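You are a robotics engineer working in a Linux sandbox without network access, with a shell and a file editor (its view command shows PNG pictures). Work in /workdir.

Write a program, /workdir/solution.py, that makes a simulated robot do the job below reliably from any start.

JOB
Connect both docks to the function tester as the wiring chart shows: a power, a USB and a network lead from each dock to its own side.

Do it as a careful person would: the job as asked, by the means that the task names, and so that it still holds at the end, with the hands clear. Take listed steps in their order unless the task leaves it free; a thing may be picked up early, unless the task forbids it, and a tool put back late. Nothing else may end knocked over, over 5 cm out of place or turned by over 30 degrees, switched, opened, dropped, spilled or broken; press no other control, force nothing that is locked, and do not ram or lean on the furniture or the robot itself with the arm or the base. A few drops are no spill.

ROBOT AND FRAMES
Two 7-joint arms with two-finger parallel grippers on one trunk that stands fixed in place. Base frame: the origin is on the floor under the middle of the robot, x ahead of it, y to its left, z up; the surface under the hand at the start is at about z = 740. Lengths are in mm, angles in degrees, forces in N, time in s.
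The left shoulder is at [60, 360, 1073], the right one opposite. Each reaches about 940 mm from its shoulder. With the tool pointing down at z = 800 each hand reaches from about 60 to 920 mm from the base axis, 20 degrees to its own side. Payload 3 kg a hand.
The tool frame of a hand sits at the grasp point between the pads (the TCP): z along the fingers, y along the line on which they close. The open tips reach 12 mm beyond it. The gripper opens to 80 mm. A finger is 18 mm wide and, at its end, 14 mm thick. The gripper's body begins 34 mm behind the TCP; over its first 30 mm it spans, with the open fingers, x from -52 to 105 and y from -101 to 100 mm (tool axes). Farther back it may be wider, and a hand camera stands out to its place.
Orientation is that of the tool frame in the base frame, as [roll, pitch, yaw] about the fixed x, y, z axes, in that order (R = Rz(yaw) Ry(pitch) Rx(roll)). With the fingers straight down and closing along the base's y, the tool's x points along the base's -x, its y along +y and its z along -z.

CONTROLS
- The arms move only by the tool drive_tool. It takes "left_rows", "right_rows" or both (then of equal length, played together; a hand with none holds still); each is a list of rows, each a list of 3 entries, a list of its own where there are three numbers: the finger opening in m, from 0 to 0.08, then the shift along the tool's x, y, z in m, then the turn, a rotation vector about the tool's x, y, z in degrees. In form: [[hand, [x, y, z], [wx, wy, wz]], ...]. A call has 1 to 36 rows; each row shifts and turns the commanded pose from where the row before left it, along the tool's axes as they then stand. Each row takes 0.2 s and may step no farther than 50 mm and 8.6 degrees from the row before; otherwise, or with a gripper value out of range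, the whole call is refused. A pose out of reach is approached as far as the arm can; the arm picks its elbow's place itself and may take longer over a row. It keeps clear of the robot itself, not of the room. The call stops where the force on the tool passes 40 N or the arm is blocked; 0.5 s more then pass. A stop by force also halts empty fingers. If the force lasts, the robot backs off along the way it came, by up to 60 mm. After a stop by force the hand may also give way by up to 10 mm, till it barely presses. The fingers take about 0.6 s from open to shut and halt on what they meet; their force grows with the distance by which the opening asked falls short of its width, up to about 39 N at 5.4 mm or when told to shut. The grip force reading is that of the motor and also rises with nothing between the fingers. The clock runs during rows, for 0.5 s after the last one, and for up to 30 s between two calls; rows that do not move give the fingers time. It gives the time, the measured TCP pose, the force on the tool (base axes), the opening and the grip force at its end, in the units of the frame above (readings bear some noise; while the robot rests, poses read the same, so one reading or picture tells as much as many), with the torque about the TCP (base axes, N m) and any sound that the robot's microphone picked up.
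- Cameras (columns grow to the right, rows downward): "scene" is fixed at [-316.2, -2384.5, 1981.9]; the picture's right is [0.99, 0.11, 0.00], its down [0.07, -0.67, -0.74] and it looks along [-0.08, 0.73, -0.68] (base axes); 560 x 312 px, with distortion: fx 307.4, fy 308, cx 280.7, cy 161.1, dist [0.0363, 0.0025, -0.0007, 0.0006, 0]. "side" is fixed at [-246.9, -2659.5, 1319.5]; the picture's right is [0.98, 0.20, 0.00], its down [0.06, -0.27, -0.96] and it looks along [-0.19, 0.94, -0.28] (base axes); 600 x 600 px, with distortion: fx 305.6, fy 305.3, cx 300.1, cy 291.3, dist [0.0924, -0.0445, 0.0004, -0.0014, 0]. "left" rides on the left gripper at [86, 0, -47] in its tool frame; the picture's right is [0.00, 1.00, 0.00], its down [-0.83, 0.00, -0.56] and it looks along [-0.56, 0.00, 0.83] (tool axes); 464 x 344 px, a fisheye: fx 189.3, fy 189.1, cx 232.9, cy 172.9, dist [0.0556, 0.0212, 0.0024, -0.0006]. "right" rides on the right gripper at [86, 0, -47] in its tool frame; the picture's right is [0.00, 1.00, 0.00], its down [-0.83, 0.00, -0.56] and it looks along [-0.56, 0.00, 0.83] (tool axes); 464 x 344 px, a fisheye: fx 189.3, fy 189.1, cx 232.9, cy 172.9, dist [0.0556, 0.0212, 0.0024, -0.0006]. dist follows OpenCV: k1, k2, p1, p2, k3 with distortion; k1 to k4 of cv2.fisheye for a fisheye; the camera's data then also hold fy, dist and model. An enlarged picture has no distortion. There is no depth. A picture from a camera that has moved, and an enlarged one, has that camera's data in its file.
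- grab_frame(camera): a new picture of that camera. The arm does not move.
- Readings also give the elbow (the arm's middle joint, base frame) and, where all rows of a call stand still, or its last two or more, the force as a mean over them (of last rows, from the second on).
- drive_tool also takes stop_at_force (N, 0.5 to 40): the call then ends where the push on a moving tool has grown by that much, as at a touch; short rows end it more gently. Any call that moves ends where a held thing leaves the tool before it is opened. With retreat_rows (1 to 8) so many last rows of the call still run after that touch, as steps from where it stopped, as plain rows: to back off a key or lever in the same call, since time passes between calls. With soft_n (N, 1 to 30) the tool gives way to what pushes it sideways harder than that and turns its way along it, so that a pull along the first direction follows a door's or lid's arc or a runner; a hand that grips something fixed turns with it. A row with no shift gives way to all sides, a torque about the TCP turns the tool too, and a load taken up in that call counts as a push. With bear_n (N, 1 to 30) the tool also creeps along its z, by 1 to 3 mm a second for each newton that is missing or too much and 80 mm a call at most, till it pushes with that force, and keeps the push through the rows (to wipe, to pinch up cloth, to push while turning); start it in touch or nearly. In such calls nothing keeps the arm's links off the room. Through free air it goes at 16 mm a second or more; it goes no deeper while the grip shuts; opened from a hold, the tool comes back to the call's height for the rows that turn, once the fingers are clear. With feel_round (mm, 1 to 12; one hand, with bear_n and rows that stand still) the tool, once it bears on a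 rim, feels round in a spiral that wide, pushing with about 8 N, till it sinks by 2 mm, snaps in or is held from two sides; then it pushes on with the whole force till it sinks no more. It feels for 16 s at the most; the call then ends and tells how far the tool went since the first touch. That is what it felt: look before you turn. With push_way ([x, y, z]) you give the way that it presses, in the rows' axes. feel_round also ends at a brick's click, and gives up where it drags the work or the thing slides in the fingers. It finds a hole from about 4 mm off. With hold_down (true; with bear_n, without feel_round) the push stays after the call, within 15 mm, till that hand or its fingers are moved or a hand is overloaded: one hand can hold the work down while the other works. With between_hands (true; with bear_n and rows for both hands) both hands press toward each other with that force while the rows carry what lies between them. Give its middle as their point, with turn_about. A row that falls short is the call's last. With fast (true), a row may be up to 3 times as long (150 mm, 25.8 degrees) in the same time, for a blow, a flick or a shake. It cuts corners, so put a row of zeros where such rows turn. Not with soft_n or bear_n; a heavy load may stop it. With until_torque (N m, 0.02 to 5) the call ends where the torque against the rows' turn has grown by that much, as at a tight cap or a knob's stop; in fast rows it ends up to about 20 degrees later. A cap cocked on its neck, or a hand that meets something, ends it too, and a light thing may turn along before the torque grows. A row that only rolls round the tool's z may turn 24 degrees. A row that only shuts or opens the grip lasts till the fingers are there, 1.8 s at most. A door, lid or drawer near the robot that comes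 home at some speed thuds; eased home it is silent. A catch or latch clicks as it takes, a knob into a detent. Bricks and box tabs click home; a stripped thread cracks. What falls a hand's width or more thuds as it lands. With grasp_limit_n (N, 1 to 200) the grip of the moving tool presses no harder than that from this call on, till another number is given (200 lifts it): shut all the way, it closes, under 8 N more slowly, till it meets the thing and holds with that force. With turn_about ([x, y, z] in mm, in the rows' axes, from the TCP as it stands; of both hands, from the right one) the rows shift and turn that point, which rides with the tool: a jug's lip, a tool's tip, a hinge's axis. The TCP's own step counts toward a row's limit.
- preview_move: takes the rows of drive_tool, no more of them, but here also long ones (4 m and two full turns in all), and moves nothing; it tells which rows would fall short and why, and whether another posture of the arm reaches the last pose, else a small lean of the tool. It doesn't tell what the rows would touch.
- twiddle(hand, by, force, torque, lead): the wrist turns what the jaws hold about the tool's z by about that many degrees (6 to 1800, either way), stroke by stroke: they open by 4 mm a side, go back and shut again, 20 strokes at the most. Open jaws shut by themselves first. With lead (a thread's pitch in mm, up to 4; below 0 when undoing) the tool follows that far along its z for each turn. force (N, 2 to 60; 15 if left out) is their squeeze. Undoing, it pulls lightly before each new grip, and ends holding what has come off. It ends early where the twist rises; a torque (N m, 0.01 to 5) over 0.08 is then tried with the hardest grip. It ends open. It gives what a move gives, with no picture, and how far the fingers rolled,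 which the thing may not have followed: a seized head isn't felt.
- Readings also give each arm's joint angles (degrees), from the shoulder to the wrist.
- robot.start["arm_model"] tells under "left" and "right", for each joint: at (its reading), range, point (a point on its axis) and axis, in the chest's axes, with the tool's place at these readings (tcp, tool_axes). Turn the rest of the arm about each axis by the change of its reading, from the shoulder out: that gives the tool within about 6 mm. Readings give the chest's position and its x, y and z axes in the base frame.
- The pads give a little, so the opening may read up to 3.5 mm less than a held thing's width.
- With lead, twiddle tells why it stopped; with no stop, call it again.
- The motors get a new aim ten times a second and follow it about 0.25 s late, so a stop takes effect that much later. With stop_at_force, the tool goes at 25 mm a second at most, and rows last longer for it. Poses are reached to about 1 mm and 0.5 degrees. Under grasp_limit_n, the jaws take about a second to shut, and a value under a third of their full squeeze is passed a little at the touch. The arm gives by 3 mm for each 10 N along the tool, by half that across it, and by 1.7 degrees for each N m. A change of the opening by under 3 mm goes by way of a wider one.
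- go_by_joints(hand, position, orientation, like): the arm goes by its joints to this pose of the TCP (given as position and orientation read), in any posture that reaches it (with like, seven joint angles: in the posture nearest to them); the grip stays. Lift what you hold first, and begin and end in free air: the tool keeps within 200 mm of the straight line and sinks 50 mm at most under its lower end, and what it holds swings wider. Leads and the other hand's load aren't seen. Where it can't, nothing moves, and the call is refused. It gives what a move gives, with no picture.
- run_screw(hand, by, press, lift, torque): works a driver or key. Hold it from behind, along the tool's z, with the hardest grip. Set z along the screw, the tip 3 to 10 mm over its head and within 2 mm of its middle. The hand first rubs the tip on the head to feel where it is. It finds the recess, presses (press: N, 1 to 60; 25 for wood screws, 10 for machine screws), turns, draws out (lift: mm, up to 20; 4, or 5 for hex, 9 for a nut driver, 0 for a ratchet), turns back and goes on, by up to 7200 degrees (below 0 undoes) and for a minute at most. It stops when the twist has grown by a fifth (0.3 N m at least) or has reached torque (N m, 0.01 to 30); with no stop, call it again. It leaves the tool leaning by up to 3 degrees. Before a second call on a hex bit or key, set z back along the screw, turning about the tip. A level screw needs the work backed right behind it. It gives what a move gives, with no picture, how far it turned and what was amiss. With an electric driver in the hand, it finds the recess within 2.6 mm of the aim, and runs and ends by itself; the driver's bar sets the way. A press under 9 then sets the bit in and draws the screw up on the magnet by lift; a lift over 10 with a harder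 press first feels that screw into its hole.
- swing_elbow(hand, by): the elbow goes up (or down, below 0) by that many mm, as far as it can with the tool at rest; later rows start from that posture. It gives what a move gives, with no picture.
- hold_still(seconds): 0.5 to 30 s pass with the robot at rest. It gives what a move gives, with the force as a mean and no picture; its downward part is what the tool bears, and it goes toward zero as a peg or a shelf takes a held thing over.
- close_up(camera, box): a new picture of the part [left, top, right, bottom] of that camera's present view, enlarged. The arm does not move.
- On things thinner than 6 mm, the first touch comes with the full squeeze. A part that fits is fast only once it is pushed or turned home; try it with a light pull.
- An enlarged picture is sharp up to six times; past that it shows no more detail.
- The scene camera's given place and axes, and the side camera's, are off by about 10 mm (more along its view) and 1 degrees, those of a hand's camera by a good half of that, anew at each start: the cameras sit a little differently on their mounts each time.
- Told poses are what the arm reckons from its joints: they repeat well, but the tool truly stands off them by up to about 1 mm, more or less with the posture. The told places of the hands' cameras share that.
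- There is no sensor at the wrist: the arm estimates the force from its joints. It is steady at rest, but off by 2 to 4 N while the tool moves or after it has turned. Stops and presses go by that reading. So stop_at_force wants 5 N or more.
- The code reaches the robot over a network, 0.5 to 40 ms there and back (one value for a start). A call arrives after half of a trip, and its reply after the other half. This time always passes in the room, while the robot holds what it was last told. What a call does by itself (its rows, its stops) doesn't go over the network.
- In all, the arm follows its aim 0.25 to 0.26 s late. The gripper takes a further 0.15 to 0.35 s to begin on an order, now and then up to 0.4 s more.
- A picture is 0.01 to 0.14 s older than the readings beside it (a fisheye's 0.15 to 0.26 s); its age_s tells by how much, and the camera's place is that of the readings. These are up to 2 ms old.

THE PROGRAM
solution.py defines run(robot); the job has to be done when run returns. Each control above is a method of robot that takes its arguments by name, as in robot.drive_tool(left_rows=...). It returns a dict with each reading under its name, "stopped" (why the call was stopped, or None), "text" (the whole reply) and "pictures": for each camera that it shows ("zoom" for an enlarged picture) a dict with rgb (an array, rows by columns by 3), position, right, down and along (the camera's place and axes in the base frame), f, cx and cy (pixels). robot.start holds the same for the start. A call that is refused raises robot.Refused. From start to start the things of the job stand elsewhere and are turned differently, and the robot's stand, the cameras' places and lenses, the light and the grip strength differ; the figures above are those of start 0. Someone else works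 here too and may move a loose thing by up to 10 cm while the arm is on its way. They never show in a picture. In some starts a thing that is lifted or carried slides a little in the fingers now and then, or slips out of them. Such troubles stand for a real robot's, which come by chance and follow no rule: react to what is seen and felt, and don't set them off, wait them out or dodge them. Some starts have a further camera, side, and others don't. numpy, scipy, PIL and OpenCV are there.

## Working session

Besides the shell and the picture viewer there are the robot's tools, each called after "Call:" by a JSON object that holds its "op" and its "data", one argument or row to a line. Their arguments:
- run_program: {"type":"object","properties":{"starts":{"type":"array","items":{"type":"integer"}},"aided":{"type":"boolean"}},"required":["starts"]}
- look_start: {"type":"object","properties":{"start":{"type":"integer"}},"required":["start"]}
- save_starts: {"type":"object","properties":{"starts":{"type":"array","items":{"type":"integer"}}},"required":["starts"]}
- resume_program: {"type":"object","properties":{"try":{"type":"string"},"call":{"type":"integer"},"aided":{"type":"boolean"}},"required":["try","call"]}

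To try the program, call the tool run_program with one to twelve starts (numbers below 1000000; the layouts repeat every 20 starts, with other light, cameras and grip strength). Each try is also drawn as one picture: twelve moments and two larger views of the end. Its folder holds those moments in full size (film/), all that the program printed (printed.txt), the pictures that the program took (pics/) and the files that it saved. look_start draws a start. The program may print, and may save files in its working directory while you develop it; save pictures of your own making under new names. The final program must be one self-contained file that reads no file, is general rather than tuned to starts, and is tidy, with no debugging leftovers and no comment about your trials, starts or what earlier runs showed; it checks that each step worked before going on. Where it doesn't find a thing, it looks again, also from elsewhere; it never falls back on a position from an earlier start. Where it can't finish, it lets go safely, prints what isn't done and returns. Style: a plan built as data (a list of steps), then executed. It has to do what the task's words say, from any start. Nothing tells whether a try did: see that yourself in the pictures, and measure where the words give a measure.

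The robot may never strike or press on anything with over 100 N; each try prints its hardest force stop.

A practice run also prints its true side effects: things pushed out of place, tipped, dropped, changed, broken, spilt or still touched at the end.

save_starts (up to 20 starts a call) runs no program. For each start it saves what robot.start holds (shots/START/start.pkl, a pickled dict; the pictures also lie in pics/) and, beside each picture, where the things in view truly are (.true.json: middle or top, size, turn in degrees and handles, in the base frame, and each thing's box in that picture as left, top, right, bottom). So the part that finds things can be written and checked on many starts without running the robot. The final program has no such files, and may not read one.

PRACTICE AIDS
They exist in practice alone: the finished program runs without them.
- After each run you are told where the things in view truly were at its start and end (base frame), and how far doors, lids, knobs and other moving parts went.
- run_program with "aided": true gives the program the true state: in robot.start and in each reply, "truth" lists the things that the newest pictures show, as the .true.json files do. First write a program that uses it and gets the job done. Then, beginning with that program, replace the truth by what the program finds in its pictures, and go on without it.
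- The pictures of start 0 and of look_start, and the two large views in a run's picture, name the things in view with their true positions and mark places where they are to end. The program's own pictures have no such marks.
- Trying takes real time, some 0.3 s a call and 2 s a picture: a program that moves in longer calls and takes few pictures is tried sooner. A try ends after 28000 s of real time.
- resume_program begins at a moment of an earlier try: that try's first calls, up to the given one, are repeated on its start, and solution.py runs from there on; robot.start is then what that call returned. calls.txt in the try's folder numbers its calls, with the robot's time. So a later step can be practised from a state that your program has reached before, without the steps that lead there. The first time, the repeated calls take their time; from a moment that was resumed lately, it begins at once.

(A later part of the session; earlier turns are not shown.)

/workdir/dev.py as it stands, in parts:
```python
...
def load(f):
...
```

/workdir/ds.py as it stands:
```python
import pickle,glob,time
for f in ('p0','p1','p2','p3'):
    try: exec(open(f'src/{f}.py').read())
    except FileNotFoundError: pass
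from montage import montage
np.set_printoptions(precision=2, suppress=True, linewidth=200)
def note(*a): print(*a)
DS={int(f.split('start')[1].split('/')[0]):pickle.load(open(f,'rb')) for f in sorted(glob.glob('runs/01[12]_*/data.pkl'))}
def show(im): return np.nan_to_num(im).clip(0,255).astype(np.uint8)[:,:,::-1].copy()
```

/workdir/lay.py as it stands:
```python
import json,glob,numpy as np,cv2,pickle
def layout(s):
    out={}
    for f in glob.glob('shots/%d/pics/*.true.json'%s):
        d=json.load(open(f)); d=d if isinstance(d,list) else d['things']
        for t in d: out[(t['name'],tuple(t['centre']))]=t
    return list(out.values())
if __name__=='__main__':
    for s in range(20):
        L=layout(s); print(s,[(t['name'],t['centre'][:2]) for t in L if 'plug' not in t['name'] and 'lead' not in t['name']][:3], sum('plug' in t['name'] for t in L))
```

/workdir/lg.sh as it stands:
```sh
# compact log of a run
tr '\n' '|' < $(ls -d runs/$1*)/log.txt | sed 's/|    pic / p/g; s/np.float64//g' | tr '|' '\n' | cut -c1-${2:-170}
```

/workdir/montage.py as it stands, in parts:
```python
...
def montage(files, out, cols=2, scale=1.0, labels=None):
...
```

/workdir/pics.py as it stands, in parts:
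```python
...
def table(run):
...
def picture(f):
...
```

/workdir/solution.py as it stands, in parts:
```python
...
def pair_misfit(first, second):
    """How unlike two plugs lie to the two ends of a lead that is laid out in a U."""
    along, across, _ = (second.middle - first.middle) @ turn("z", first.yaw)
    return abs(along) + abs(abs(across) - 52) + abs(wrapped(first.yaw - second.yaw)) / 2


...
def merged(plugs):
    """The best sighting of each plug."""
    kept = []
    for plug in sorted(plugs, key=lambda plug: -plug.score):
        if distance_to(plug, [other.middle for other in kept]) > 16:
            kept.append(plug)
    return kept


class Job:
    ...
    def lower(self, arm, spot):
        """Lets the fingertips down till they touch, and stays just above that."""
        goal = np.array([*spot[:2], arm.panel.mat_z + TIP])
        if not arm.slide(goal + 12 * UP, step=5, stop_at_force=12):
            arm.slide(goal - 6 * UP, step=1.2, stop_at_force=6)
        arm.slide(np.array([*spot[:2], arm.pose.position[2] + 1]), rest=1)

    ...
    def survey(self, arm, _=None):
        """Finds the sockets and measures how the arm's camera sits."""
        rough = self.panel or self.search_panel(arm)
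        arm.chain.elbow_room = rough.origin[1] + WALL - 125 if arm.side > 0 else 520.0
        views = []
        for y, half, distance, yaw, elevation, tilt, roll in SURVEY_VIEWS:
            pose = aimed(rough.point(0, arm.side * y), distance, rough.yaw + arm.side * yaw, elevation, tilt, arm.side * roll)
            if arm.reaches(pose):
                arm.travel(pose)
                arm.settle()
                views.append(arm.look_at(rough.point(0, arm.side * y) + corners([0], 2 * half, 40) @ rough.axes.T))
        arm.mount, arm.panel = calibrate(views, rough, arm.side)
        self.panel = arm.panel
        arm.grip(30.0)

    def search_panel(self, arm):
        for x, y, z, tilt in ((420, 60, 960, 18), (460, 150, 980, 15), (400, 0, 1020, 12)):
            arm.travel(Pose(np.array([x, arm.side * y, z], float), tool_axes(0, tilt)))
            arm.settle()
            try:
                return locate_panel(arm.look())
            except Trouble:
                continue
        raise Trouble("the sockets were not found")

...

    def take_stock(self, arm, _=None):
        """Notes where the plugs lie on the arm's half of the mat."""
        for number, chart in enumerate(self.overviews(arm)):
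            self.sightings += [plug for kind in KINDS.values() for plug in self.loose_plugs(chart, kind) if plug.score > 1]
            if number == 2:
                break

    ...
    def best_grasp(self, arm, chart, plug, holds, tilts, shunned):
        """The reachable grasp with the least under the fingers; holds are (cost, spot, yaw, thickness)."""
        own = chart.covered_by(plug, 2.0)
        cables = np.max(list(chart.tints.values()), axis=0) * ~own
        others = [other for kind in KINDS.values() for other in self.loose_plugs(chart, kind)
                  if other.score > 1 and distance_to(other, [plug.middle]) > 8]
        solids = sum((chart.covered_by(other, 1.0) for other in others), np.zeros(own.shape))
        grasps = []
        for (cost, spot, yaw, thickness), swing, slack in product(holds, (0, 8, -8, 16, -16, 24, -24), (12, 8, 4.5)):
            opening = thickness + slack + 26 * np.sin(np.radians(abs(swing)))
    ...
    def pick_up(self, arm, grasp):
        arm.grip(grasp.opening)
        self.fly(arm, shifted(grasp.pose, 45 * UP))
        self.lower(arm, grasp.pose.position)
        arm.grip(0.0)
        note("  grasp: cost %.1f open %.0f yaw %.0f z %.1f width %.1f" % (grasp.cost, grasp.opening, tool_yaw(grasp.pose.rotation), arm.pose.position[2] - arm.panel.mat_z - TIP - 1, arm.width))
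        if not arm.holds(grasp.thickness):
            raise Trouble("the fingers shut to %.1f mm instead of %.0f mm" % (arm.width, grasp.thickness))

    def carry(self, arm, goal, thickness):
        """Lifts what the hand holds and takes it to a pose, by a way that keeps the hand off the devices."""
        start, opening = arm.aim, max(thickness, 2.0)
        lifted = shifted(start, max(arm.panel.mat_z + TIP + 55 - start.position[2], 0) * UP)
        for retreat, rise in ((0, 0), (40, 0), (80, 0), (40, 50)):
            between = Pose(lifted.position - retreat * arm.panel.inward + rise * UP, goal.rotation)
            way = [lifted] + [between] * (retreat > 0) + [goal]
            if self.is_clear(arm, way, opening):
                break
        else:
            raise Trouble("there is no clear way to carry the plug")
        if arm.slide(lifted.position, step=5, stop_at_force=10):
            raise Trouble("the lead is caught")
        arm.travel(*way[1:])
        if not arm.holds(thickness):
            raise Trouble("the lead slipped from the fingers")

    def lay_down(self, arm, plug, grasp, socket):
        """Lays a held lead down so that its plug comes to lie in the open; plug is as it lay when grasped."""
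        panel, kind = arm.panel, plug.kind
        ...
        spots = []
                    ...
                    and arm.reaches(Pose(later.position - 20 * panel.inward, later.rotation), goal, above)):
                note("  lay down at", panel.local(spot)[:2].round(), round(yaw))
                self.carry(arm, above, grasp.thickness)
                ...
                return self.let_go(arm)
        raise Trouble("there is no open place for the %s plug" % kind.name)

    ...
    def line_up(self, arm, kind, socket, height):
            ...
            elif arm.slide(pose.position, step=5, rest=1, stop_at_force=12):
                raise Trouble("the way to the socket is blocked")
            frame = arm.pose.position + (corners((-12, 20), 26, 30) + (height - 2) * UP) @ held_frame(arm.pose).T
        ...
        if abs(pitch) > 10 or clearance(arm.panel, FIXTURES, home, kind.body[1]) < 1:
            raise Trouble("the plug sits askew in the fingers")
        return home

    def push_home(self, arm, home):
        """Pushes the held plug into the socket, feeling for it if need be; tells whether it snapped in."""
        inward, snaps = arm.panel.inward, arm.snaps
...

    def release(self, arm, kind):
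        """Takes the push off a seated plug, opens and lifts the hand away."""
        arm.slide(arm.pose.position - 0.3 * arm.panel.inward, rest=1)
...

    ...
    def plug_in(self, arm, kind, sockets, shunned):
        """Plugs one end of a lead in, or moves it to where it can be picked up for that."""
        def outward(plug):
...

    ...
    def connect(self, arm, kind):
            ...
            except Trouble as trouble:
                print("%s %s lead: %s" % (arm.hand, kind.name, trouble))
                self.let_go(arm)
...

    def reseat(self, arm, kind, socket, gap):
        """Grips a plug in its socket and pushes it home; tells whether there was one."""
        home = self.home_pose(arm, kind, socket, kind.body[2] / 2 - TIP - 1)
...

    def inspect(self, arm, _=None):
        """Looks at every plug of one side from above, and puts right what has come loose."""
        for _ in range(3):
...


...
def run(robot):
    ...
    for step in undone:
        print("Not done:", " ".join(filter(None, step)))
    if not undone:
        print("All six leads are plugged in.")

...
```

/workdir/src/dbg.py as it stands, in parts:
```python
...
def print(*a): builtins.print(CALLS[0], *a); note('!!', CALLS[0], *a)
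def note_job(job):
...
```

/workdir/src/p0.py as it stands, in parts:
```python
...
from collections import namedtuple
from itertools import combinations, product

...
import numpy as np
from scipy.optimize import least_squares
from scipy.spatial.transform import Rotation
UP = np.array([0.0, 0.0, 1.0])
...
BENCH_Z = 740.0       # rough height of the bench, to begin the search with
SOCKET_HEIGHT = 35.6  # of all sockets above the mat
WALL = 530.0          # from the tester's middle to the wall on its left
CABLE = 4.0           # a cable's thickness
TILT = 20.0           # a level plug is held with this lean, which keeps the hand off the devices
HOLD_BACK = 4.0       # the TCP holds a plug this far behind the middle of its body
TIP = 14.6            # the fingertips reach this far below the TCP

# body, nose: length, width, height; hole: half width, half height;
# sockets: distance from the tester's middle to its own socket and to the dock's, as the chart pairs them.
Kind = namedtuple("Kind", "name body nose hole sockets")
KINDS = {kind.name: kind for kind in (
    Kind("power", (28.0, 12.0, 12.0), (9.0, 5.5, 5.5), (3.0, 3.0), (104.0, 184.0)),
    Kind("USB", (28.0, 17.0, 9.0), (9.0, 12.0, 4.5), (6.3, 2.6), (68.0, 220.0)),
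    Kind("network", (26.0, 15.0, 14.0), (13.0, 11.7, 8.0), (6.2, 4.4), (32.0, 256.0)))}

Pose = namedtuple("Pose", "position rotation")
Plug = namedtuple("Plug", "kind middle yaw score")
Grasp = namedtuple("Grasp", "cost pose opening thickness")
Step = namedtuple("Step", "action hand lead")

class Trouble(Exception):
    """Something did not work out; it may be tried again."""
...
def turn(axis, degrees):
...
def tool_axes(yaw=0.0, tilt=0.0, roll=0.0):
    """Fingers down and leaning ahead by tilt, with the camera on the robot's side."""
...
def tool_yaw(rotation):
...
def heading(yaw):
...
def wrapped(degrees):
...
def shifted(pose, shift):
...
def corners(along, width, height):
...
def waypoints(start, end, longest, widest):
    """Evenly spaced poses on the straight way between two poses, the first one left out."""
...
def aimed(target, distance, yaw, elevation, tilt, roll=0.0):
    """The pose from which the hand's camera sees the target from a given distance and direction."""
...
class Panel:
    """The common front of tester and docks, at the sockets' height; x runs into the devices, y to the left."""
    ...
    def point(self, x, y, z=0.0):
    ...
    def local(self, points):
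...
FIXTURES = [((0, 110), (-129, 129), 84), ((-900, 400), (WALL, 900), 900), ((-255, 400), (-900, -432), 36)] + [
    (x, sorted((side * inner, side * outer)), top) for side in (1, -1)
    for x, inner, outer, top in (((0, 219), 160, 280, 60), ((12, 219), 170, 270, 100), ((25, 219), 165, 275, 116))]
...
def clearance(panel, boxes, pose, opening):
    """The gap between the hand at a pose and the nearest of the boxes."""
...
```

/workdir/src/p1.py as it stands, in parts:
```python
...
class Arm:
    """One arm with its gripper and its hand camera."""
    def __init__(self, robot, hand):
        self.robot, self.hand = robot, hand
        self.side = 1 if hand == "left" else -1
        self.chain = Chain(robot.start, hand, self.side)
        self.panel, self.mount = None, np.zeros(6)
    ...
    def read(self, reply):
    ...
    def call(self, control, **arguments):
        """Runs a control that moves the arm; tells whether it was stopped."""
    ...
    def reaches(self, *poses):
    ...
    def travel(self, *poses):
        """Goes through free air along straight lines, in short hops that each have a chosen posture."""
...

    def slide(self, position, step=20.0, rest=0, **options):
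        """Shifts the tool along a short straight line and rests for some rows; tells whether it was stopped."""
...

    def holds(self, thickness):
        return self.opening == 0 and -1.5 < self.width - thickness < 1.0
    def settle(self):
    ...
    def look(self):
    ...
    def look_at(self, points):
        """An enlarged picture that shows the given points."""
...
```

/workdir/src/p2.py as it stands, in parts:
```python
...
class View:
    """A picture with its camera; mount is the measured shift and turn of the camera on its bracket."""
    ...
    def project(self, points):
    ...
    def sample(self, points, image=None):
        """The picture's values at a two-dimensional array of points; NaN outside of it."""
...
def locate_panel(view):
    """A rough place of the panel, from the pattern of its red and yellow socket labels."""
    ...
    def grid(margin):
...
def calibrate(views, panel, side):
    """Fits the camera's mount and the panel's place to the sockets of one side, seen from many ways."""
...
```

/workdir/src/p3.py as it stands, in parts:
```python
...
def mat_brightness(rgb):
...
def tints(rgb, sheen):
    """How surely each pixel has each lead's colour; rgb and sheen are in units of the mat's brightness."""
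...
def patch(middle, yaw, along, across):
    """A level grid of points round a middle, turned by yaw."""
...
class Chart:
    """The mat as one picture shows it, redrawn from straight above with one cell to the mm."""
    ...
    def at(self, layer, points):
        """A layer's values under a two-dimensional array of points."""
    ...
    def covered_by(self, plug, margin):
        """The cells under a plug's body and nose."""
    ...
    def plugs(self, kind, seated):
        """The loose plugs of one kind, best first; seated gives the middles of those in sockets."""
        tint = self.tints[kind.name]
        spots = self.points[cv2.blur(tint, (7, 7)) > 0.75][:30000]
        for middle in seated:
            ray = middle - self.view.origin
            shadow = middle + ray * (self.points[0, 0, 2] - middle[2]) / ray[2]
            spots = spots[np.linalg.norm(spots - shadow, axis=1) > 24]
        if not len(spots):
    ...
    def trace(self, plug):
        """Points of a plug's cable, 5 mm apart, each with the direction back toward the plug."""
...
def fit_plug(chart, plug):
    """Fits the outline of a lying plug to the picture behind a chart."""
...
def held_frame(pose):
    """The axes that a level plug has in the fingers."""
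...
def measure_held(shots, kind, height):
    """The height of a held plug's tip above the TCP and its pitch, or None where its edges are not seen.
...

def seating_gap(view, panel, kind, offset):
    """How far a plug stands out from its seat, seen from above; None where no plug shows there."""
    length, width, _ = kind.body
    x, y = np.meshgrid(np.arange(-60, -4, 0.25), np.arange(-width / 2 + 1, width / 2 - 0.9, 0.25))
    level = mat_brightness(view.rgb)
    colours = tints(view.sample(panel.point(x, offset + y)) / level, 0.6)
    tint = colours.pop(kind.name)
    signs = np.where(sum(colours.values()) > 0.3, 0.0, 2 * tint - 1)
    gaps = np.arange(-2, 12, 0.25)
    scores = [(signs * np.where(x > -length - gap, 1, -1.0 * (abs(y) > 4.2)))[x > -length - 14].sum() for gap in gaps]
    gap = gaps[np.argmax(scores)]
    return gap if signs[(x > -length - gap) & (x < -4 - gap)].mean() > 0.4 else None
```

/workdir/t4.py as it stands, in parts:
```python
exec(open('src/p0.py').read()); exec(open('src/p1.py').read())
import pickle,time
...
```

View /workdir/v/a.png

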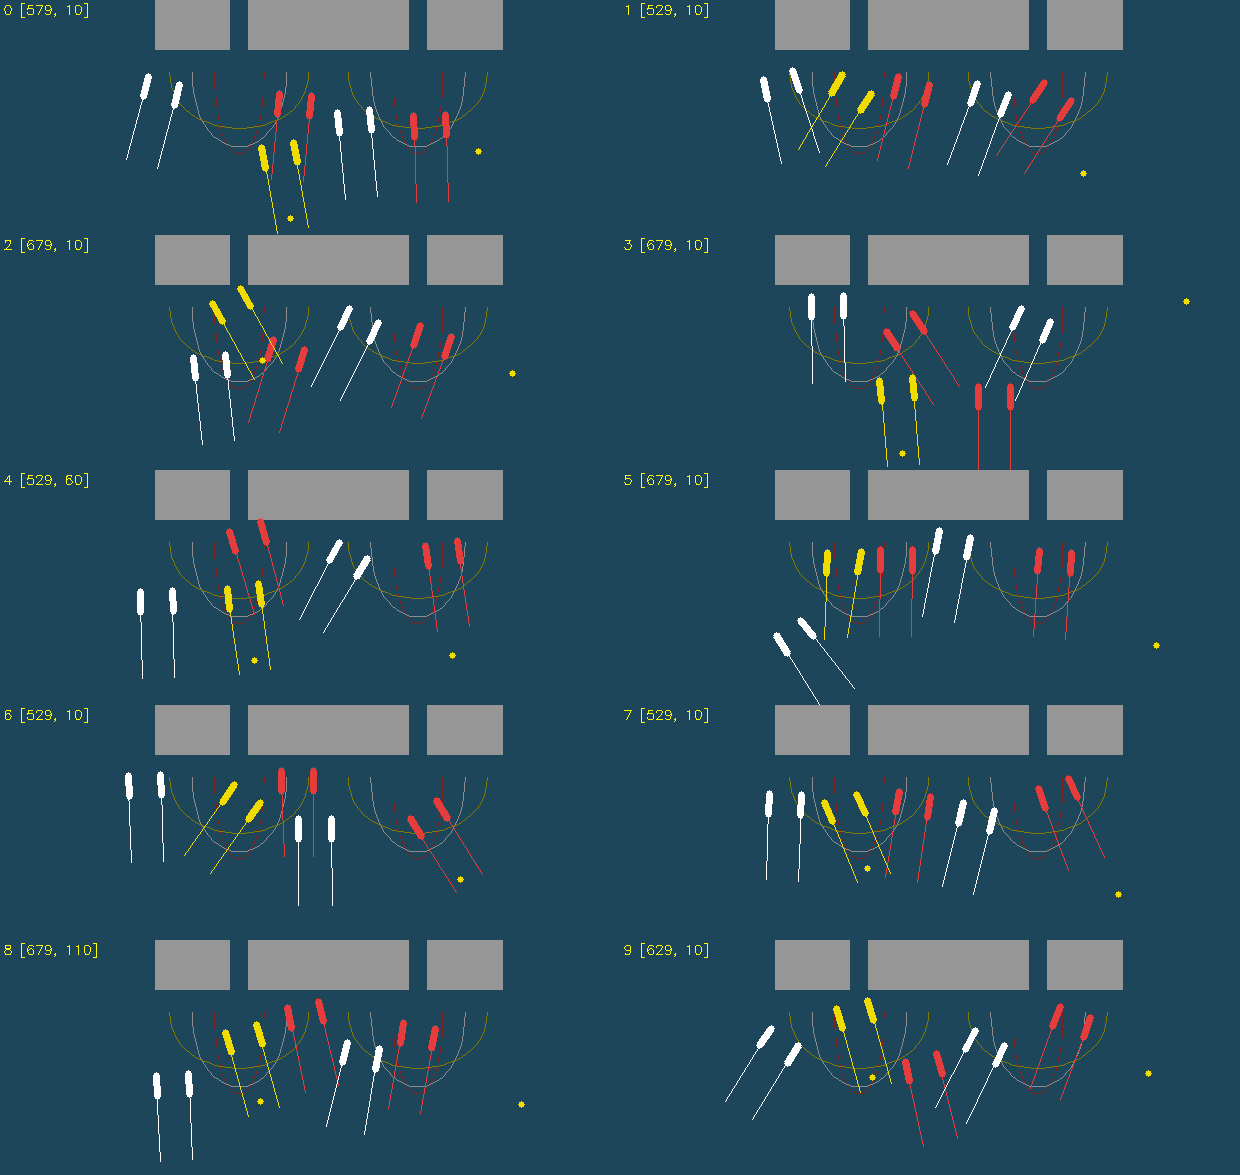

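View /workdir/v/b.png

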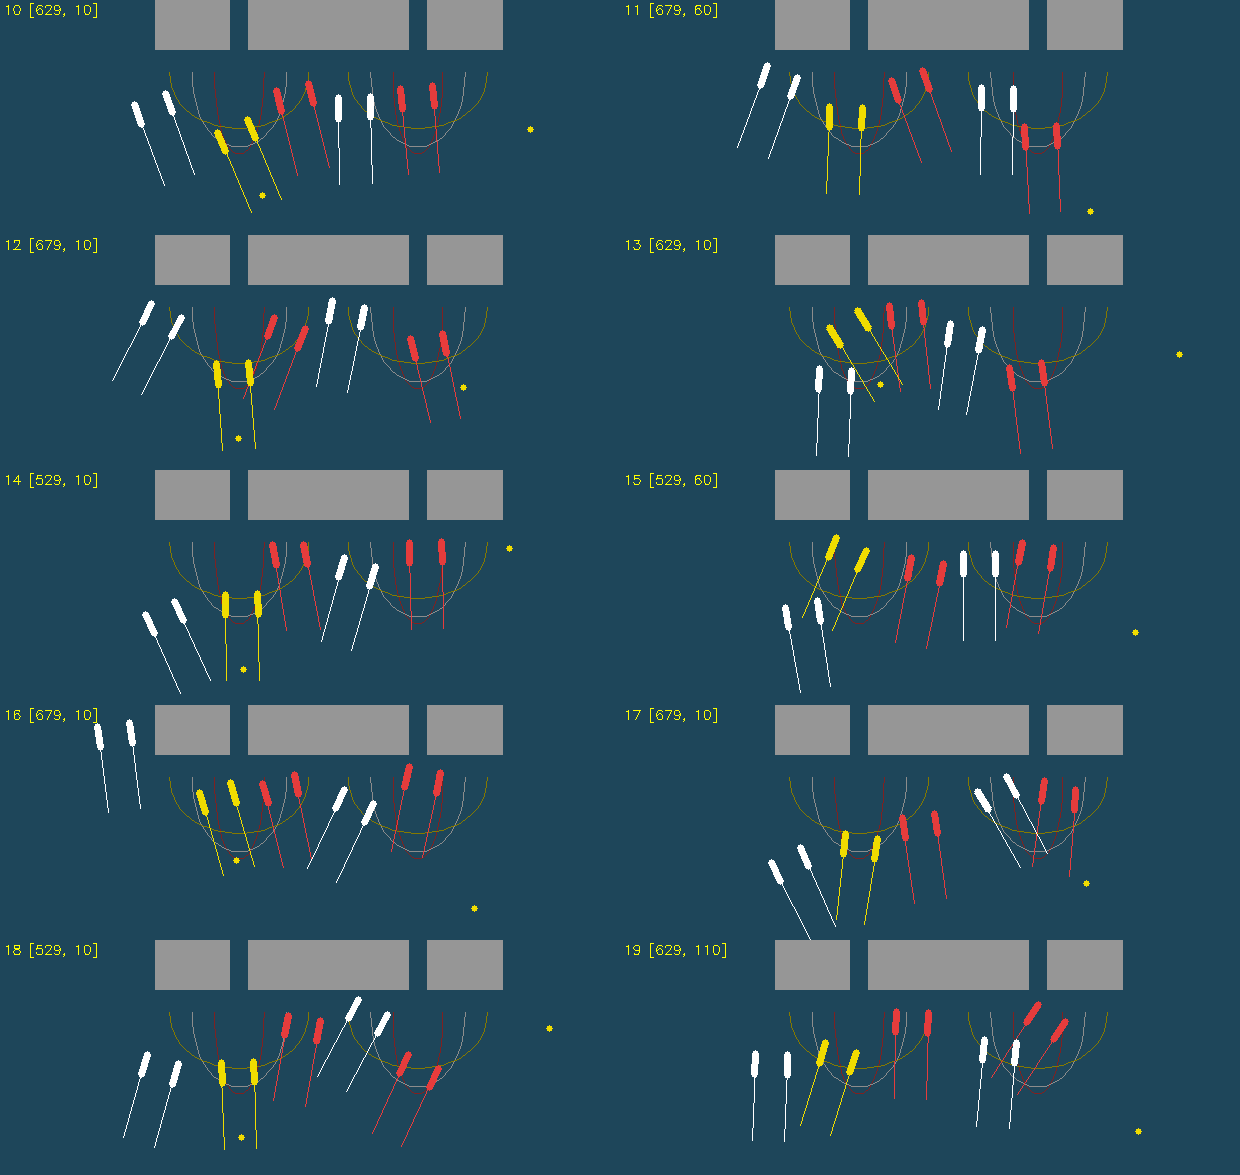

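```bash
cd /workdir && stat -c '%y %n' runs/011_*/data.pkl runs/012_*/data.pkl; sh lg.sh 016 | grep '^==' | head -14; cat > t13.py <<'EOF'
exec(open('ds.py').read())
from pics import table, picture
T=table('016')
ML=np.array([-3.54,5.8,-4.89,-0.32,-0.03,0.41]); PL=Panel(629.21,9.65,774.85,-0.02)
MR=np.array([3.72,5.18,9.09,0.47,0.77,-0.28]); PR=Panel(628.8,10.01,776.39,0.01)
def arc(a,b,depth):
    s=np.linspace(0,1,24); return -37-4*(depth-37)*s*(1-s), a+(b-a)*s*s*(3-2*s)
ims=[]
for c,M,P in ((294,MR,PR),(730,ML,PL),(726,ML,PL),(1149,ML,PL)):
    c=min(T,key=lambda k:abs(k-c))
    v=View(picture(T[c]),M); im=cv2.resize(show(v.rgb),None,fx=1.4,fy=1.4)
    for side in (1,-1):
        for n,d,z in (('power',165,-25),('USB',157,-20),('network',125,-10)):
            x,y=arc(*[side*q for q in KINDS[n].sockets],d); s=np.linspace(0,1,24)
            for p in v.project(P.point(x,y,z*4*s*(1-s)))*1.4: cv2.circle(im,tuple(int(q) for q in p),2,(255,0,255),-1)
    ims.append(im)
montage(ims,'v/a.png',2,1)
EOF
python3 t13.py
```

```text
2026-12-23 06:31:27.963914767 +0000 runs/011_start0/data.pkl
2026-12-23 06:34:58.899905294 +0000 runs/012_start1/data.pkl
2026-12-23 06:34:48.631905755 +0000 runs/012_start10/data.pkl
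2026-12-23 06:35:30.547903873 +0000 runs/012_start2/data.pkl
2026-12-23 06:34:58.015905334 +0000 runs/012_start3/data.pkl
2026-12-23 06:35:41.195903395 +0000 runs/012_start4/data.pkl
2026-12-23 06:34:13.103907351 +0000 runs/012_start5/data.pkl
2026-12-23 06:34:19.019907085 +0000 runs/012_start6/data.pkl
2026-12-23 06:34:17.935907134 +0000 runs/012_start7/data.pkl
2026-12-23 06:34:20.147907034 +0000 runs/012_start9/data.pkl
== right power [-104.0, -184.0] p115 p119
== right power [-184.0] p149 p153
== right USB [-68.0, -220.0] p183 p187
== right USB [-68.0] p218 p222
== right network [-32.0, -256.0] p254 p258
== right network [-256.0] p290 p294
== left power [104.0, 184.0] p573 p577
== left power [104.0] p608 p612
== left USB [68.0, 220.0] p643 p647
== left USB [220.0] p677 p681
== left network [32.0, 256.0] p714 p718 p722 p726 p730 p736
== left network [32.0, 256.0] p786 p790
== left network [32.0] p823 p827
== left network [32.0] p856 p860 p864 p868
```

View /workdir/v/a.png

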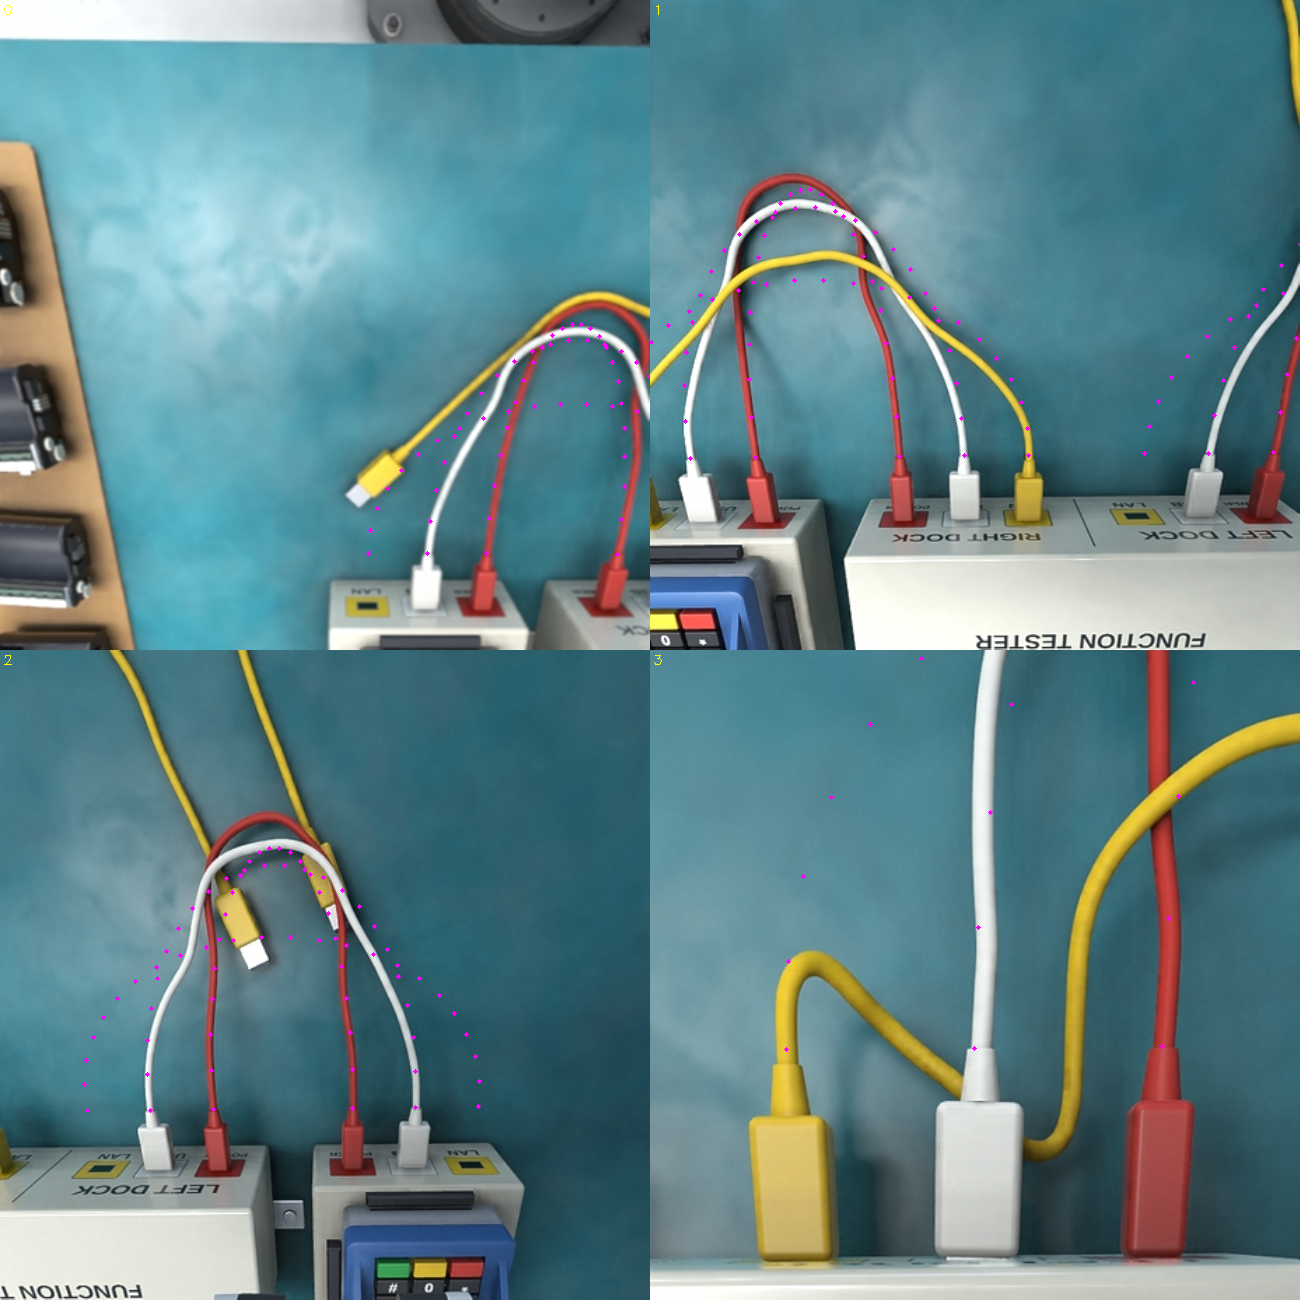

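```bash
cd /workdir && cp -r src src_v1 && python3 - <<'EOF'
import re
p=open('src/p0.py').read()
p=p.replace('from itertools import combinations, product','from itertools import combinations, permutations, product')
p=p.replace('from scipy.optimize import least_squares','from scipy.optimize import least_squares, linear_sum_assignment')
p=p.replace('''TIP = 14.6            # the fingertips reach this far below the TCP
''','''TIP = 14.6            # the fingertips reach this far below the TCP
SURE = 1.05           # a plug's outline that scores higher is no chance likeness
SIDES = {"left": 1, "right": -1}
''')
p=p.replace('''# sockets: distance from the tester's middle to its own socket and to the dock's, as the chart pairs them.
Kind = namedtuple("Kind", "name body nose hole sockets")''','''# sockets: distance from the tester's middle to its own socket and to the dock's, as the chart pairs them;
# sag: how far the connected lead reaches out from the panel.
Kind = namedtuple("Kind", "name body nose hole sockets sag")''')
p=p.replace('(104.0, 184.0)),','(104.0, 184.0), 175.0),').replace('(68.0, 220.0)),','(68.0, 220.0), 160.0),').replace('(32.0, 256.0)))}','(32.0, 256.0), 135.0))}')
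p=p.replace('"action hand lead")','"action hand lead tries")')
open('src/p0.py','w').write(p)

p=open('src/p1.py').read()
p=p.replace('''        self.side = 1 if hand == "left" else -1
''','''        self.side = SIDES[hand]
''')
a=p.index('    def slide('); b=p.index('    def holds(')
p=p[:a]+'''    def slide(self, position, rotation=None, step=20.0, rest=0, **options):
        """Moves the tool along a short straight line and rests for some rows; tells whether it was stopped."""
        goal = Pose(position, self.aim.rotation if rotation is None else rotation)
        step = max(step, np.linalg.norm(position - self.aim.position) / 33)
        return self.drive(waypoints(self.aim, goal, step, 3.0) + [goal] * rest, **options)

    def drive(self, poses, **options):
        rows = [[self.opening / 1000, (start.rotation.T @ (end.position - start.position) / 1000).round(7).tolist(),
                 Rotation.from_matrix(start.rotation.T @ end.rotation).as_rotvec(degrees=True).round(4).tolist()]
                for start, end in zip([self.aim] + poses, poses)]
        self.aim = poses[-1]
        return self.call("drive_tool", **{self.hand + "_rows": rows}, **options)

    def bear(self, way, force, **options):
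        """Creeps along a direction of the base frame till the tool pushes with that force."""
        self.drive([self.aim] * 8, bear_n=force, push_way=(self.pose.rotation.T @ way).tolist(), **options)
        self.aim = self.pose

    def grip(self, opening):
        self.opening = opening
        self.drive([self.aim] * 2)

    def is_loaded(self):
        return self.opening == 0 and self.width > 2

'''+p[b:]
open('src/p1.py','w').write(p)

p=open('src/p3.py').read()
p=p.replace('''seated gives the middles of those in sockets."""''','''seated gives points on those in sockets."""''')
p=p.replace('''        for middle in seated:
            ray = middle - self.view.origin
            shadow = middle + ray * (self.points[0, 0, 2] - middle[2]) / ray[2]
            spots = spots[np.linalg.norm(spots - shadow, axis=1) > 24]''','''        for point in seated:
            ray = point - self.view.origin
            shadow = point + ray * (self.points[0, 0, 2] - point[2]) / ray[2]
            spots = spots[np.linalg.norm(spots - shadow, axis=1) > 16]''')
a=p.index('def seating_gap')
p=p[:a]+'''def seating_gap(view, panel, kind, offset):
    """How far a plug stands out from its seat, seen from above; None where no plug shows there."""
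    length, width, height = kind.body
    cell, start = 0.25, 8.0
    y, x = np.meshgrid(np.arange(-width / 2 - 3, width / 2 + 3, cell), -np.arange(start, length + 16, cell))
    colours = tints(view.sample(panel.point(x, offset + y, height / 2 - 0.5)) / mat_brightness(view.rgb), 0.6)
    on_body = colours.pop(kind.name).sum(1) * cell > (width + 7) / 2
    crossed = sum(colours.values()).sum(1) * cell > 2
    tally = np.cumsum(np.where(on_body, cell, -cell * ~crossed))
    return start + cell * (tally.argmax() + 1) - length if tally.max() > 6 else None
'''
open('src/p3.py','w').write(p)
EOF
cat > src/p4.py <<'EOF'

# ---------------------------------------------------------------- leads on the mat

class Lead:
    """One side's lead of one kind, with its sockets and its loose plugs as they were last seen."""

    def __init__(self, hand, kind):
        self.hand, self.kind, self.side = hand, kind, SIDES[hand]
        self.sockets = [self.side * y for y in kind.sockets]
        self.empty = list(self.sockets)
        self.plugs = []    # one for each empty socket; one that was not seen scores 0
        self.failed = []   # grasps that have led nowhere
        self.handled = 0   # how often it was reached for

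    def __str__(self):
        return "%s %s lead" % (self.hand, self.kind.name)

    def unseen_plug(self, panel, y):
        return Plug(self.kind, panel.point(-80, y, self.kind.body[2] / 2 - SOCKET_HEIGHT), panel.yaw, 0.0)

    def covers(self, panel, plug):
        """How far a plug, with room for the fingers at its sides, reaches under the arc of this lead."""
        room = np.vstack([corners((-14, 6), 48, 0), (24, 0, 0)]) @ turn("z", plug.yaw).T
        x, y, _ = np.moveaxis(panel.local(plug.middle[..., None, :] + room), -1, 0)
        depth, across, half = x + self.kind.sag, abs(y - np.mean(self.sockets)), np.ptp(self.sockets) / 2
        slope = (half - 25) / (self.kind.sag - 65)
        return np.min([depth, half - across, (25 + slope * depth - across) / np.hypot(1, slope)], axis=0).max(-1)


def crowding(first, second):
    """How much two plugs, each with the cable behind it, are in the way of gripping each other."""
    total = 0.0
    for one, other in ((first, second), (second, first)):
        along, across, _ = np.moveaxis((other.middle - one.middle) @ turn("z", one.yaw), -1, 0)
        total = total + np.maximum(0, 40 - np.hypot(along - np.clip(along, -130, 25), across))
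    return total


def open_places(panel, plugs, arcs, others):
    """Where plugs can lie side by side, clear of the arcs of some leads and of other plugs.

    Returns the costs and the plugs' middles, the cheapest first.
    """
    x, y = (grid.ravel() for grid in np.meshgrid(np.arange(-200, -69, 10), np.arange(-350, 381, 10)))
    costs, middles = abs(x + 110) / 300, []
    for number, plug in enumerate(plugs):
        offset = 54 * number - 27 * (len(plugs) - 1)
        yaw = plug.yaw if len(plugs) == 1 else panel.yaw
        slot = Plug(plug.kind, panel.point(x, y + offset, plug.middle[2] - panel.origin[2]), yaw, 0.0)
        costs = (costs + np.linalg.norm(slot.middle - plug.middle, axis=1) / 200
                 + sum(np.maximum(0, lead.covers(panel, slot) + 14) / 5 for lead in arcs)
                 + sum(crowding(slot, other) / 20 for other in others))
        middles.append(slot.middle)
    order = np.argsort(costs)
    return costs[order], np.stack(middles, 1)[order]


def pair_misfit(first, second):
    """How unlike two plugs lie to the two ends of a lead that is laid out in a U."""
    along, across, _ = (second.middle - first.middle) @ turn("z", first.yaw)
    return abs(along) + abs(abs(across) - 52) + abs(wrapped(first.yaw - second.yaw)) / 2


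def apart(first, second):
    return np.linalg.norm((first.middle - second.middle)[:2])


def merged(plugs):
    """The best sighting of each plug."""
    kept = []
    for plug in sorted(plugs, key=lambda plug: -plug.score):
        if all(other.kind is not plug.kind or apart(plug, other) > 16 for other in kept):
            kept.append(plug)
    return kept


def matched(known, seen):
    """The known plugs, each replaced by the sighting that fits it best, or else marked as not seen."""
    costs = np.ones((len(known), len(seen) + len(known)))
    for (row, old), (column, new) in product(enumerate(known), enumerate(seen)):
        costs[row, column] = apart(old, new) / 500 + 3 * max(0, 1.15 - new.score) + 9 * (old.kind is not new.kind)
    return [seen[column] if column < len(seen) else known[row]._replace(score=0.0)
            for row, column in zip(*linear_sum_assignment(costs))]


# ---------------------------------------------------------------- the job

# Views of the sockets for calibration: y aimed at, half width shown, distance, yaw, elevation, tilt, roll.
SURVEY_VIEWS = ((140, 135, 260, 0, 38, 15, 0), (140, 135, 220, 25, 35, 15, 0), (140, 135, 220, -25, 35, 15, 0),
                (140, 135, 220, 0, 35, 15, 20), (140, 135, 220, 0, 35, 15, -20), (140, 135, 210, 0, 50, -10, 0),
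                (70, 55, 170, 0, 28, 20, 0), (220, 55, 170, 0, 28, 20, 0))

# Places of the camera over an arm's own half of the mat (x, y, height); the first two cover most of it.
LOOKOUTS = ((-190, 60, 290), (-190, 280, 290), (-40, 340, 290), (-130, 170, 250), (-130, -60, 290), (-200, 380, 250))


class Job:
    """The actions of the plan; each takes an arm and a lead, and raises Trouble where it fails."""

    def __init__(self, robot):
        self.arms = {hand: Arm(robot, hand) for hand in SIDES}
        self.leads = [Lead(hand, kind) for hand in ("right", "left") for kind in KINDS.values()]
        self.panel = None
        self.sightings = []  # loose plugs seen before any lead was touched

    def seated(self):
        return {y: lead.kind for lead in self.leads for y in lead.sockets if y not in lead.empty}

    # ------------------------------------------------------------ moving about

    def room(self, arm, pose, opening):
        """The gap between the hand at a pose and the fixtures or the seated plugs."""
        plugs = [((-kind.body[0] - 6, 0), (y - kind.body[1] / 2, y + kind.body[1] / 2), SOCKET_HEIGHT + kind.body[2] / 2)
                 for y, kind in self.seated().items()]
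        return clearance(arm.panel, FIXTURES + plugs, pose, opening)

    def is_clear(self, arm, poses, opening, margin=1.0):
        way = [poses[0]] + [pose for leg in zip(poses, poses[1:]) for pose in waypoints(*leg, 12.0, 6.0)]
        return all(self.room(arm, pose, opening) > margin for pose in way)

    def fly(self, arm, pose):
        """Takes the empty hand to a pose, above the height of the devices."""
        floor = (self.panel.mat_z if self.panel else BENCH_Z) + 150
        way = [shifted(end, (floor - end.position[2]) * UP) for end in (arm.aim, pose) if end.position[2] < floor - 5]
        arm.travel(*way, pose)

    def park(self, arm, _):
        middle = self.panel.origin[1] if self.panel else 0.0
        self.fly(arm, Pose(np.array([400.0, middle + 340 * arm.side, 1220.0]), tool_axes()))

    def lower(self, arm, spot):
        """Lets the fingertips down till they touch, and stays just above that."""
        goal = np.array([*spot[:2], arm.panel.mat_z + TIP])
        if not arm.slide(goal + 12 * UP, step=5, stop_at_force=10):
            arm.slide(goal - 6 * UP, step=1.2, stop_at_force=6)
        arm.slide(np.array([*spot[:2], arm.pose.position[2] + 1]), rest=1)

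    def let_go(self, arm):
        """Lays down whatever the hand holds and lifts the hand clear of the leads."""
        if arm.panel is None:
            return
        x, y, z = arm.panel.local(arm.pose.position)
        if arm.is_loaded() and z > TIP + 8 - SOCKET_HEIGHT:
            if x > -60 and abs(y) < 320:
                arm.slide(arm.panel.point(-60, y, z), step=5, stop_at_force=15)
            self.lower(arm, arm.aim.position)
        if arm.opening == 0:
            arm.grip(min(arm.width + 8, 40.0))
        rise = arm.panel.mat_z + 100 - arm.aim.position[2]
        if rise > 0:
            arm.slide(arm.aim.position + rise * UP, step=8, stop_at_force=20)

    # ------------------------------------------------------------ looking

    def survey(self, arm, _):
        """Finds the sockets and measures how the arm's camera sits."""
        rough = self.panel or self.search_panel(arm)
        arm.chain.elbow_room = rough.origin[1] + WALL - 125 if arm.side > 0 else 520.0
        views = []
        for y, half, distance, yaw, elevation, tilt, roll in SURVEY_VIEWS:
            middle = rough.point(0, arm.side * y)
            pose = aimed(middle, distance, rough.yaw + arm.side * yaw, elevation, tilt, arm.side * roll)
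            if arm.reaches(pose):
                arm.travel(pose)
                arm.settle()
                views.append(arm.look_at(middle + corners([0], 2 * half, 40) @ rough.axes.T))
        arm.mount, arm.panel = calibrate(views, rough, arm.side)
        self.panel = arm.panel
        arm.grip(30.0)

    def search_panel(self, arm):
        for x, y, z, tilt in ((420, 60, 960, 18), (460, 150, 980, 15), (400, 0, 1020, 12)):
            arm.travel(Pose(np.array([x, arm.side * y, z], float), tool_axes(0, tilt)))
            arm.settle()
            try:
                return locate_panel(arm.look())
            except Trouble:
                continue
        raise Trouble("the sockets were not found")

    def overviews(self, arm):
        """Yields the loose plugs that are in sight from one lookout after the other."""
        for x, y, height in LOOKOUTS:
            spot = arm.panel.point(x, arm.side * y, height)
            poses = [aimed(spot, 0, arm.panel.yaw, 90, tilt) for tilt in (-8, -16)]
            pose = next((pose for pose in poses if arm.reaches(pose)), None)
            if pose is not None:
                self.fly(arm, pose)
                arm.settle()
                middle = arm.panel.point(x + 60, arm.side * y, -SOCKET_HEIGHT)
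                view = arm.look_at(middle + corners((-150, 150), 300, 0) @ arm.panel.axes.T)
                yield self.loose_plugs(Chart(arm.panel, view, middle, 220))

    def loose_plugs(self, chart):
        return [plug for kind in KINDS.values() for plug in chart.plugs(kind, [
            chart.panel.point(x, y) for y, other in self.seated().items() if other is kind for x in (-10, -30)])]

    def take_stock(self, arm, _):
        """Notes where the plugs lie on the arm's half of the mat."""
        for _, plugs in zip(range(3), self.overviews(arm)):
            self.sightings = merged(self.sightings + [plug for plug in plugs if plug.score > 0.95])

    def share_out(self):
        """Pairs the sighted plugs into leads and gives each side those nearer to it."""
        for kind in KINDS.values():
            plugs, groups = [plug for plug in self.sightings if plug.kind is kind][:4], []
            while len(plugs) > 1:
                pair = min(combinations(plugs, 2), key=lambda pair: pair_misfit(*pair))
                if pair_misfit(*pair) > 60:
                    break
                groups.append(list(pair))
                plugs = [plug for plug in plugs if plug is not pair[0] and plug is not pair[1]]
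            groups = (groups + [[plug] for plug in plugs if plug.score > SURE])[:2]
            for lead in [lead for lead in self.leads if lead.kind is kind]:
                outward = [lead.side * self.panel.local(group[0].middle)[1] for group in groups]
                mine = groups[np.argmax(outward)] if len(groups) == 2 or sum(outward) > 0 else []
                lead.plugs = (mine + [plug._replace(score=0.0) for plug in mine]
                              + [lead.unseen_plug(self.panel, y) for y in lead.sockets])[:2]
                note("stock", lead, brief(self.panel, lead.plugs))

    def choose_order(self):
        """Orders each side's leads so that few plugs come to lie under a lead that is connected before them."""
        def bother(order):
            total = 0.0
            for number, lead in enumerate(order):
                covering = [k for k in range(number) if self.lies_under(lead, order[k])]
                if covering:
                    others = [plug for other in order[covering[0]:] if other is not lead for plug in other.plugs]
                    total += 1 + open_places(self.panel, self.ranked(lead), order[:number], others)[0][0]
            return total

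        self.leads = min((list(first + second) for first, second in
                          product(permutations(self.leads[:3]), permutations(self.leads[3:]))), key=bother)
        note("order", [str(lead) for lead in self.leads], round(bother(self.leads), 2))

    def lies_under(self, lead, arc):
        return any(plug.score > 0 and arc.covers(self.panel, plug) > 0 for plug in lead.plugs)

    def ranked(self, lead):
        """A lead's loose plugs from right to left."""
        lead.plugs.sort(key=lambda plug: self.panel.local(plug.middle)[1])
        return lead.plugs

    def look_round(self, arm, lead):
        """Looks over the mat till a lead's loose plugs are in sight, and notes where all plugs lie."""
        known, seen = [plug for other in self.leads for plug in other.plugs], []
        for number, plugs in enumerate(self.overviews(arm)):
            seen = merged(seen + plugs)
            now = iter(matched(known, seen))
            for other in self.leads:
                other.plugs = [next(now) for _ in other.plugs]
            if number > 0 and all(plug.score > SURE for plug in lead.plugs):
                break
        note("==", lead, lead.empty, brief(arm.panel, lead.plugs))
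        if not any(plug.score for plug in lead.plugs):
            raise Trouble("no loose plug of it was found")

    def examine(self, arm, lead, index):
        """Takes a close look at a plug from above; returns a chart of what lies round it."""
        plug = lead.plugs[index]
        poses = [aimed(plug.middle, 225, arm.panel.yaw, elevation, tilt) for elevation, tilt in ((82, -15), (72, -5), (88, -25))]
        pose = next((pose for pose in poses if arm.reaches(pose)), None)
        if pose is None:
            raise Trouble("the plug lies out of reach")
        self.fly(arm, pose)
        arm.settle()
        middle = plug.middle - 30 * heading(plug.yaw)
        chart = Chart(arm.panel, arm.look_at(middle + corners((-80, 80), 160, 0)), middle, 110)
        near = [other for other in self.loose_plugs(chart) if other.kind is plug.kind and apart(plug, other) < 20]
        if not near:
            raise Trouble("the plug is no longer where it was")
        lead.plugs[index] = fit_plug(chart, near[0])
        return chart

    # ------------------------------------------------------------ picking up and laying down

    def best_grasp(self, arm, chart, plug, holds, tilts, failed):
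        """The reachable grasp with the least under the fingers; holds are (cost, spot, yaw, thickness)."""
        own = chart.covered_by(plug, 2.0)
        cables = np.max(list(chart.tints.values()), axis=0) * ~own
        solids = np.zeros(own.shape)
        for other in self.loose_plugs(chart):
            if other.score > 1 and apart(plug, other) > 8:
                solids += chart.covered_by(other, 1.0)
        for y in self.seated():  # near its socket a cable hangs in the air, and a finger on it would unplug it
            solids += cv2.dilate(cables * (np.hypot(chart.x + 30, chart.y - y) < 55), np.ones((5, 5)))
        grasps = []
        for (cost, spot, yaw, thickness), swing, slack in product(holds, (0, 8, -8, 16, -16, 24, -24), (12, 8, 4.5)):
            opening = thickness + slack + 26 * np.sin(np.radians(abs(swing)))

            def share(layer, inner, outer):
                across = np.linspace(inner, outer, 8)
                return chart.at(layer, patch(spot, yaw + swing, np.arange(-9, 14), np.r_[across, -across])).mean()

            under = share(solids + (own if thickness == CABLE else 0), thickness / 2 + 1, opening / 2 + 16)
            cost += (abs(swing) / 16 + (12 - slack) / 15 + 60 * under + 6 * share(cables, opening / 2, opening / 2 + 15)
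                     + 12 * share(cables, thickness / 2 + 2, opening / 2))
            for tilt in tilts:
                pose = Pose(np.array([*spot[:2], arm.panel.mat_z + TIP]), tool_axes(yaw + swing, tilt))
                again = sum(np.linalg.norm(pose.position - old.pose.position) < 6 and abs(old.opening - opening) < 2
                            for old in failed)
                grasps.append(Grasp(cost + abs(tilt - tilts[0]) / 20 + again, pose, opening, thickness))
        for grasp in sorted(grasps, key=lambda grasp: grasp.cost)[:1500]:
            above = shifted(grasp.pose, 55 * UP)
            if (self.room(arm, grasp.pose, grasp.opening) > 2.5
                    and self.is_clear(arm, [grasp.pose, shifted(above, 80 * UP)], grasp.opening, 2.5)
                    and arm.reaches(grasp.pose, above)):
                return grasp
        return None

    def pick_up(self, arm, lead, grasp):
        lead.failed.append(grasp)
        arm.grip(grasp.opening)
        self.fly(arm, shifted(grasp.pose, 45 * UP))
        self.lower(arm, grasp.pose.position)
        arm.grip(0.0)
        note("  grasp: cost %.1f open %.0f yaw %.0f z %.1f width %.1f" % (grasp.cost, grasp.opening, tool_yaw(grasp.pose.rotation), arm.pose.position[2] - arm.panel.mat_z - TIP - 1, arm.width))
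        if not arm.holds(grasp.thickness):
            raise Trouble("the fingers shut to %.1f mm instead of %.0f mm" % (arm.width, grasp.thickness))

    def carry(self, arm, goal):
        """Lifts what the hand holds and takes it to a pose, by a way that keeps the hand off the devices."""
        start = arm.aim
        lifted = shifted(start, max(arm.panel.mat_z + TIP + 55 - start.position[2], 0) * UP)
        for retreat, rise in ((0, 0), (40, 0), (80, 0), (40, 50)):
            between = Pose(lifted.position - retreat * arm.panel.inward + rise * UP, goal.rotation)
            way = [lifted] + [between] * (retreat > 0) + [goal]
            if self.is_clear(arm, way, arm.width):
                break
        else:
            raise Trouble("there is no clear way to carry the plug")
        if arm.slide(lifted.position, step=5, stop_at_force=10):
            raise Trouble("the lead is caught")
        arm.travel(*way[1:])
        if not arm.is_loaded():
            raise Trouble("the lead slipped from the fingers")

    def places_for(self, lead, plugs, moved):
        """Yields open places for plugs of a lead, where its own arm can later pick them up for plugging in."""
        arm, earlier = self.arms[lead.hand], self.leads[:self.leads.index(lead)]
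        arcs = [other for other in self.leads if other in earlier or not other.empty]
        others = [plug for other in self.leads for plug in other.plugs if not any(plug is one for one in moved)]
        anchors = [arm.panel.point(-lead.kind.body[0], y) for y in lead.sockets if y not in lead.empty]
        for middles in open_places(arm.panel, plugs, arcs, others)[1][:400]:
            poses = [Pose(np.array([*middle[:2], arm.panel.mat_z + TIP]) - 15 * arm.panel.inward,
                          tool_axes(arm.panel.yaw, TILT)) for middle in middles]
            if (all(np.linalg.norm(middle - anchor) < 250 for middle in middles for anchor in anchors)
                    and all(self.room(arm, pose, 30) > 10 for pose in poses) and arm.reaches(*poses)):
                yield middles

    def lay_down(self, arm, lead, index, grasp, wish):
        """Lays a held plug down in the open, as near to a wished place as can be."""
        plug = lead.plugs[index]
        yaw = arm.panel.yaw + np.clip(wrapped(plug.yaw - arm.panel.yaw), -20, 20)
        spin = turn("z", yaw - plug.yaw)
        for middle, in self.places_for(lead, [plug._replace(middle=wish, yaw=yaw)], [plug]):
            goal = Pose(middle + spin @ (grasp.pose.position - plug.middle), spin @ grasp.pose.rotation)
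            above = shifted(goal, 50 * UP)
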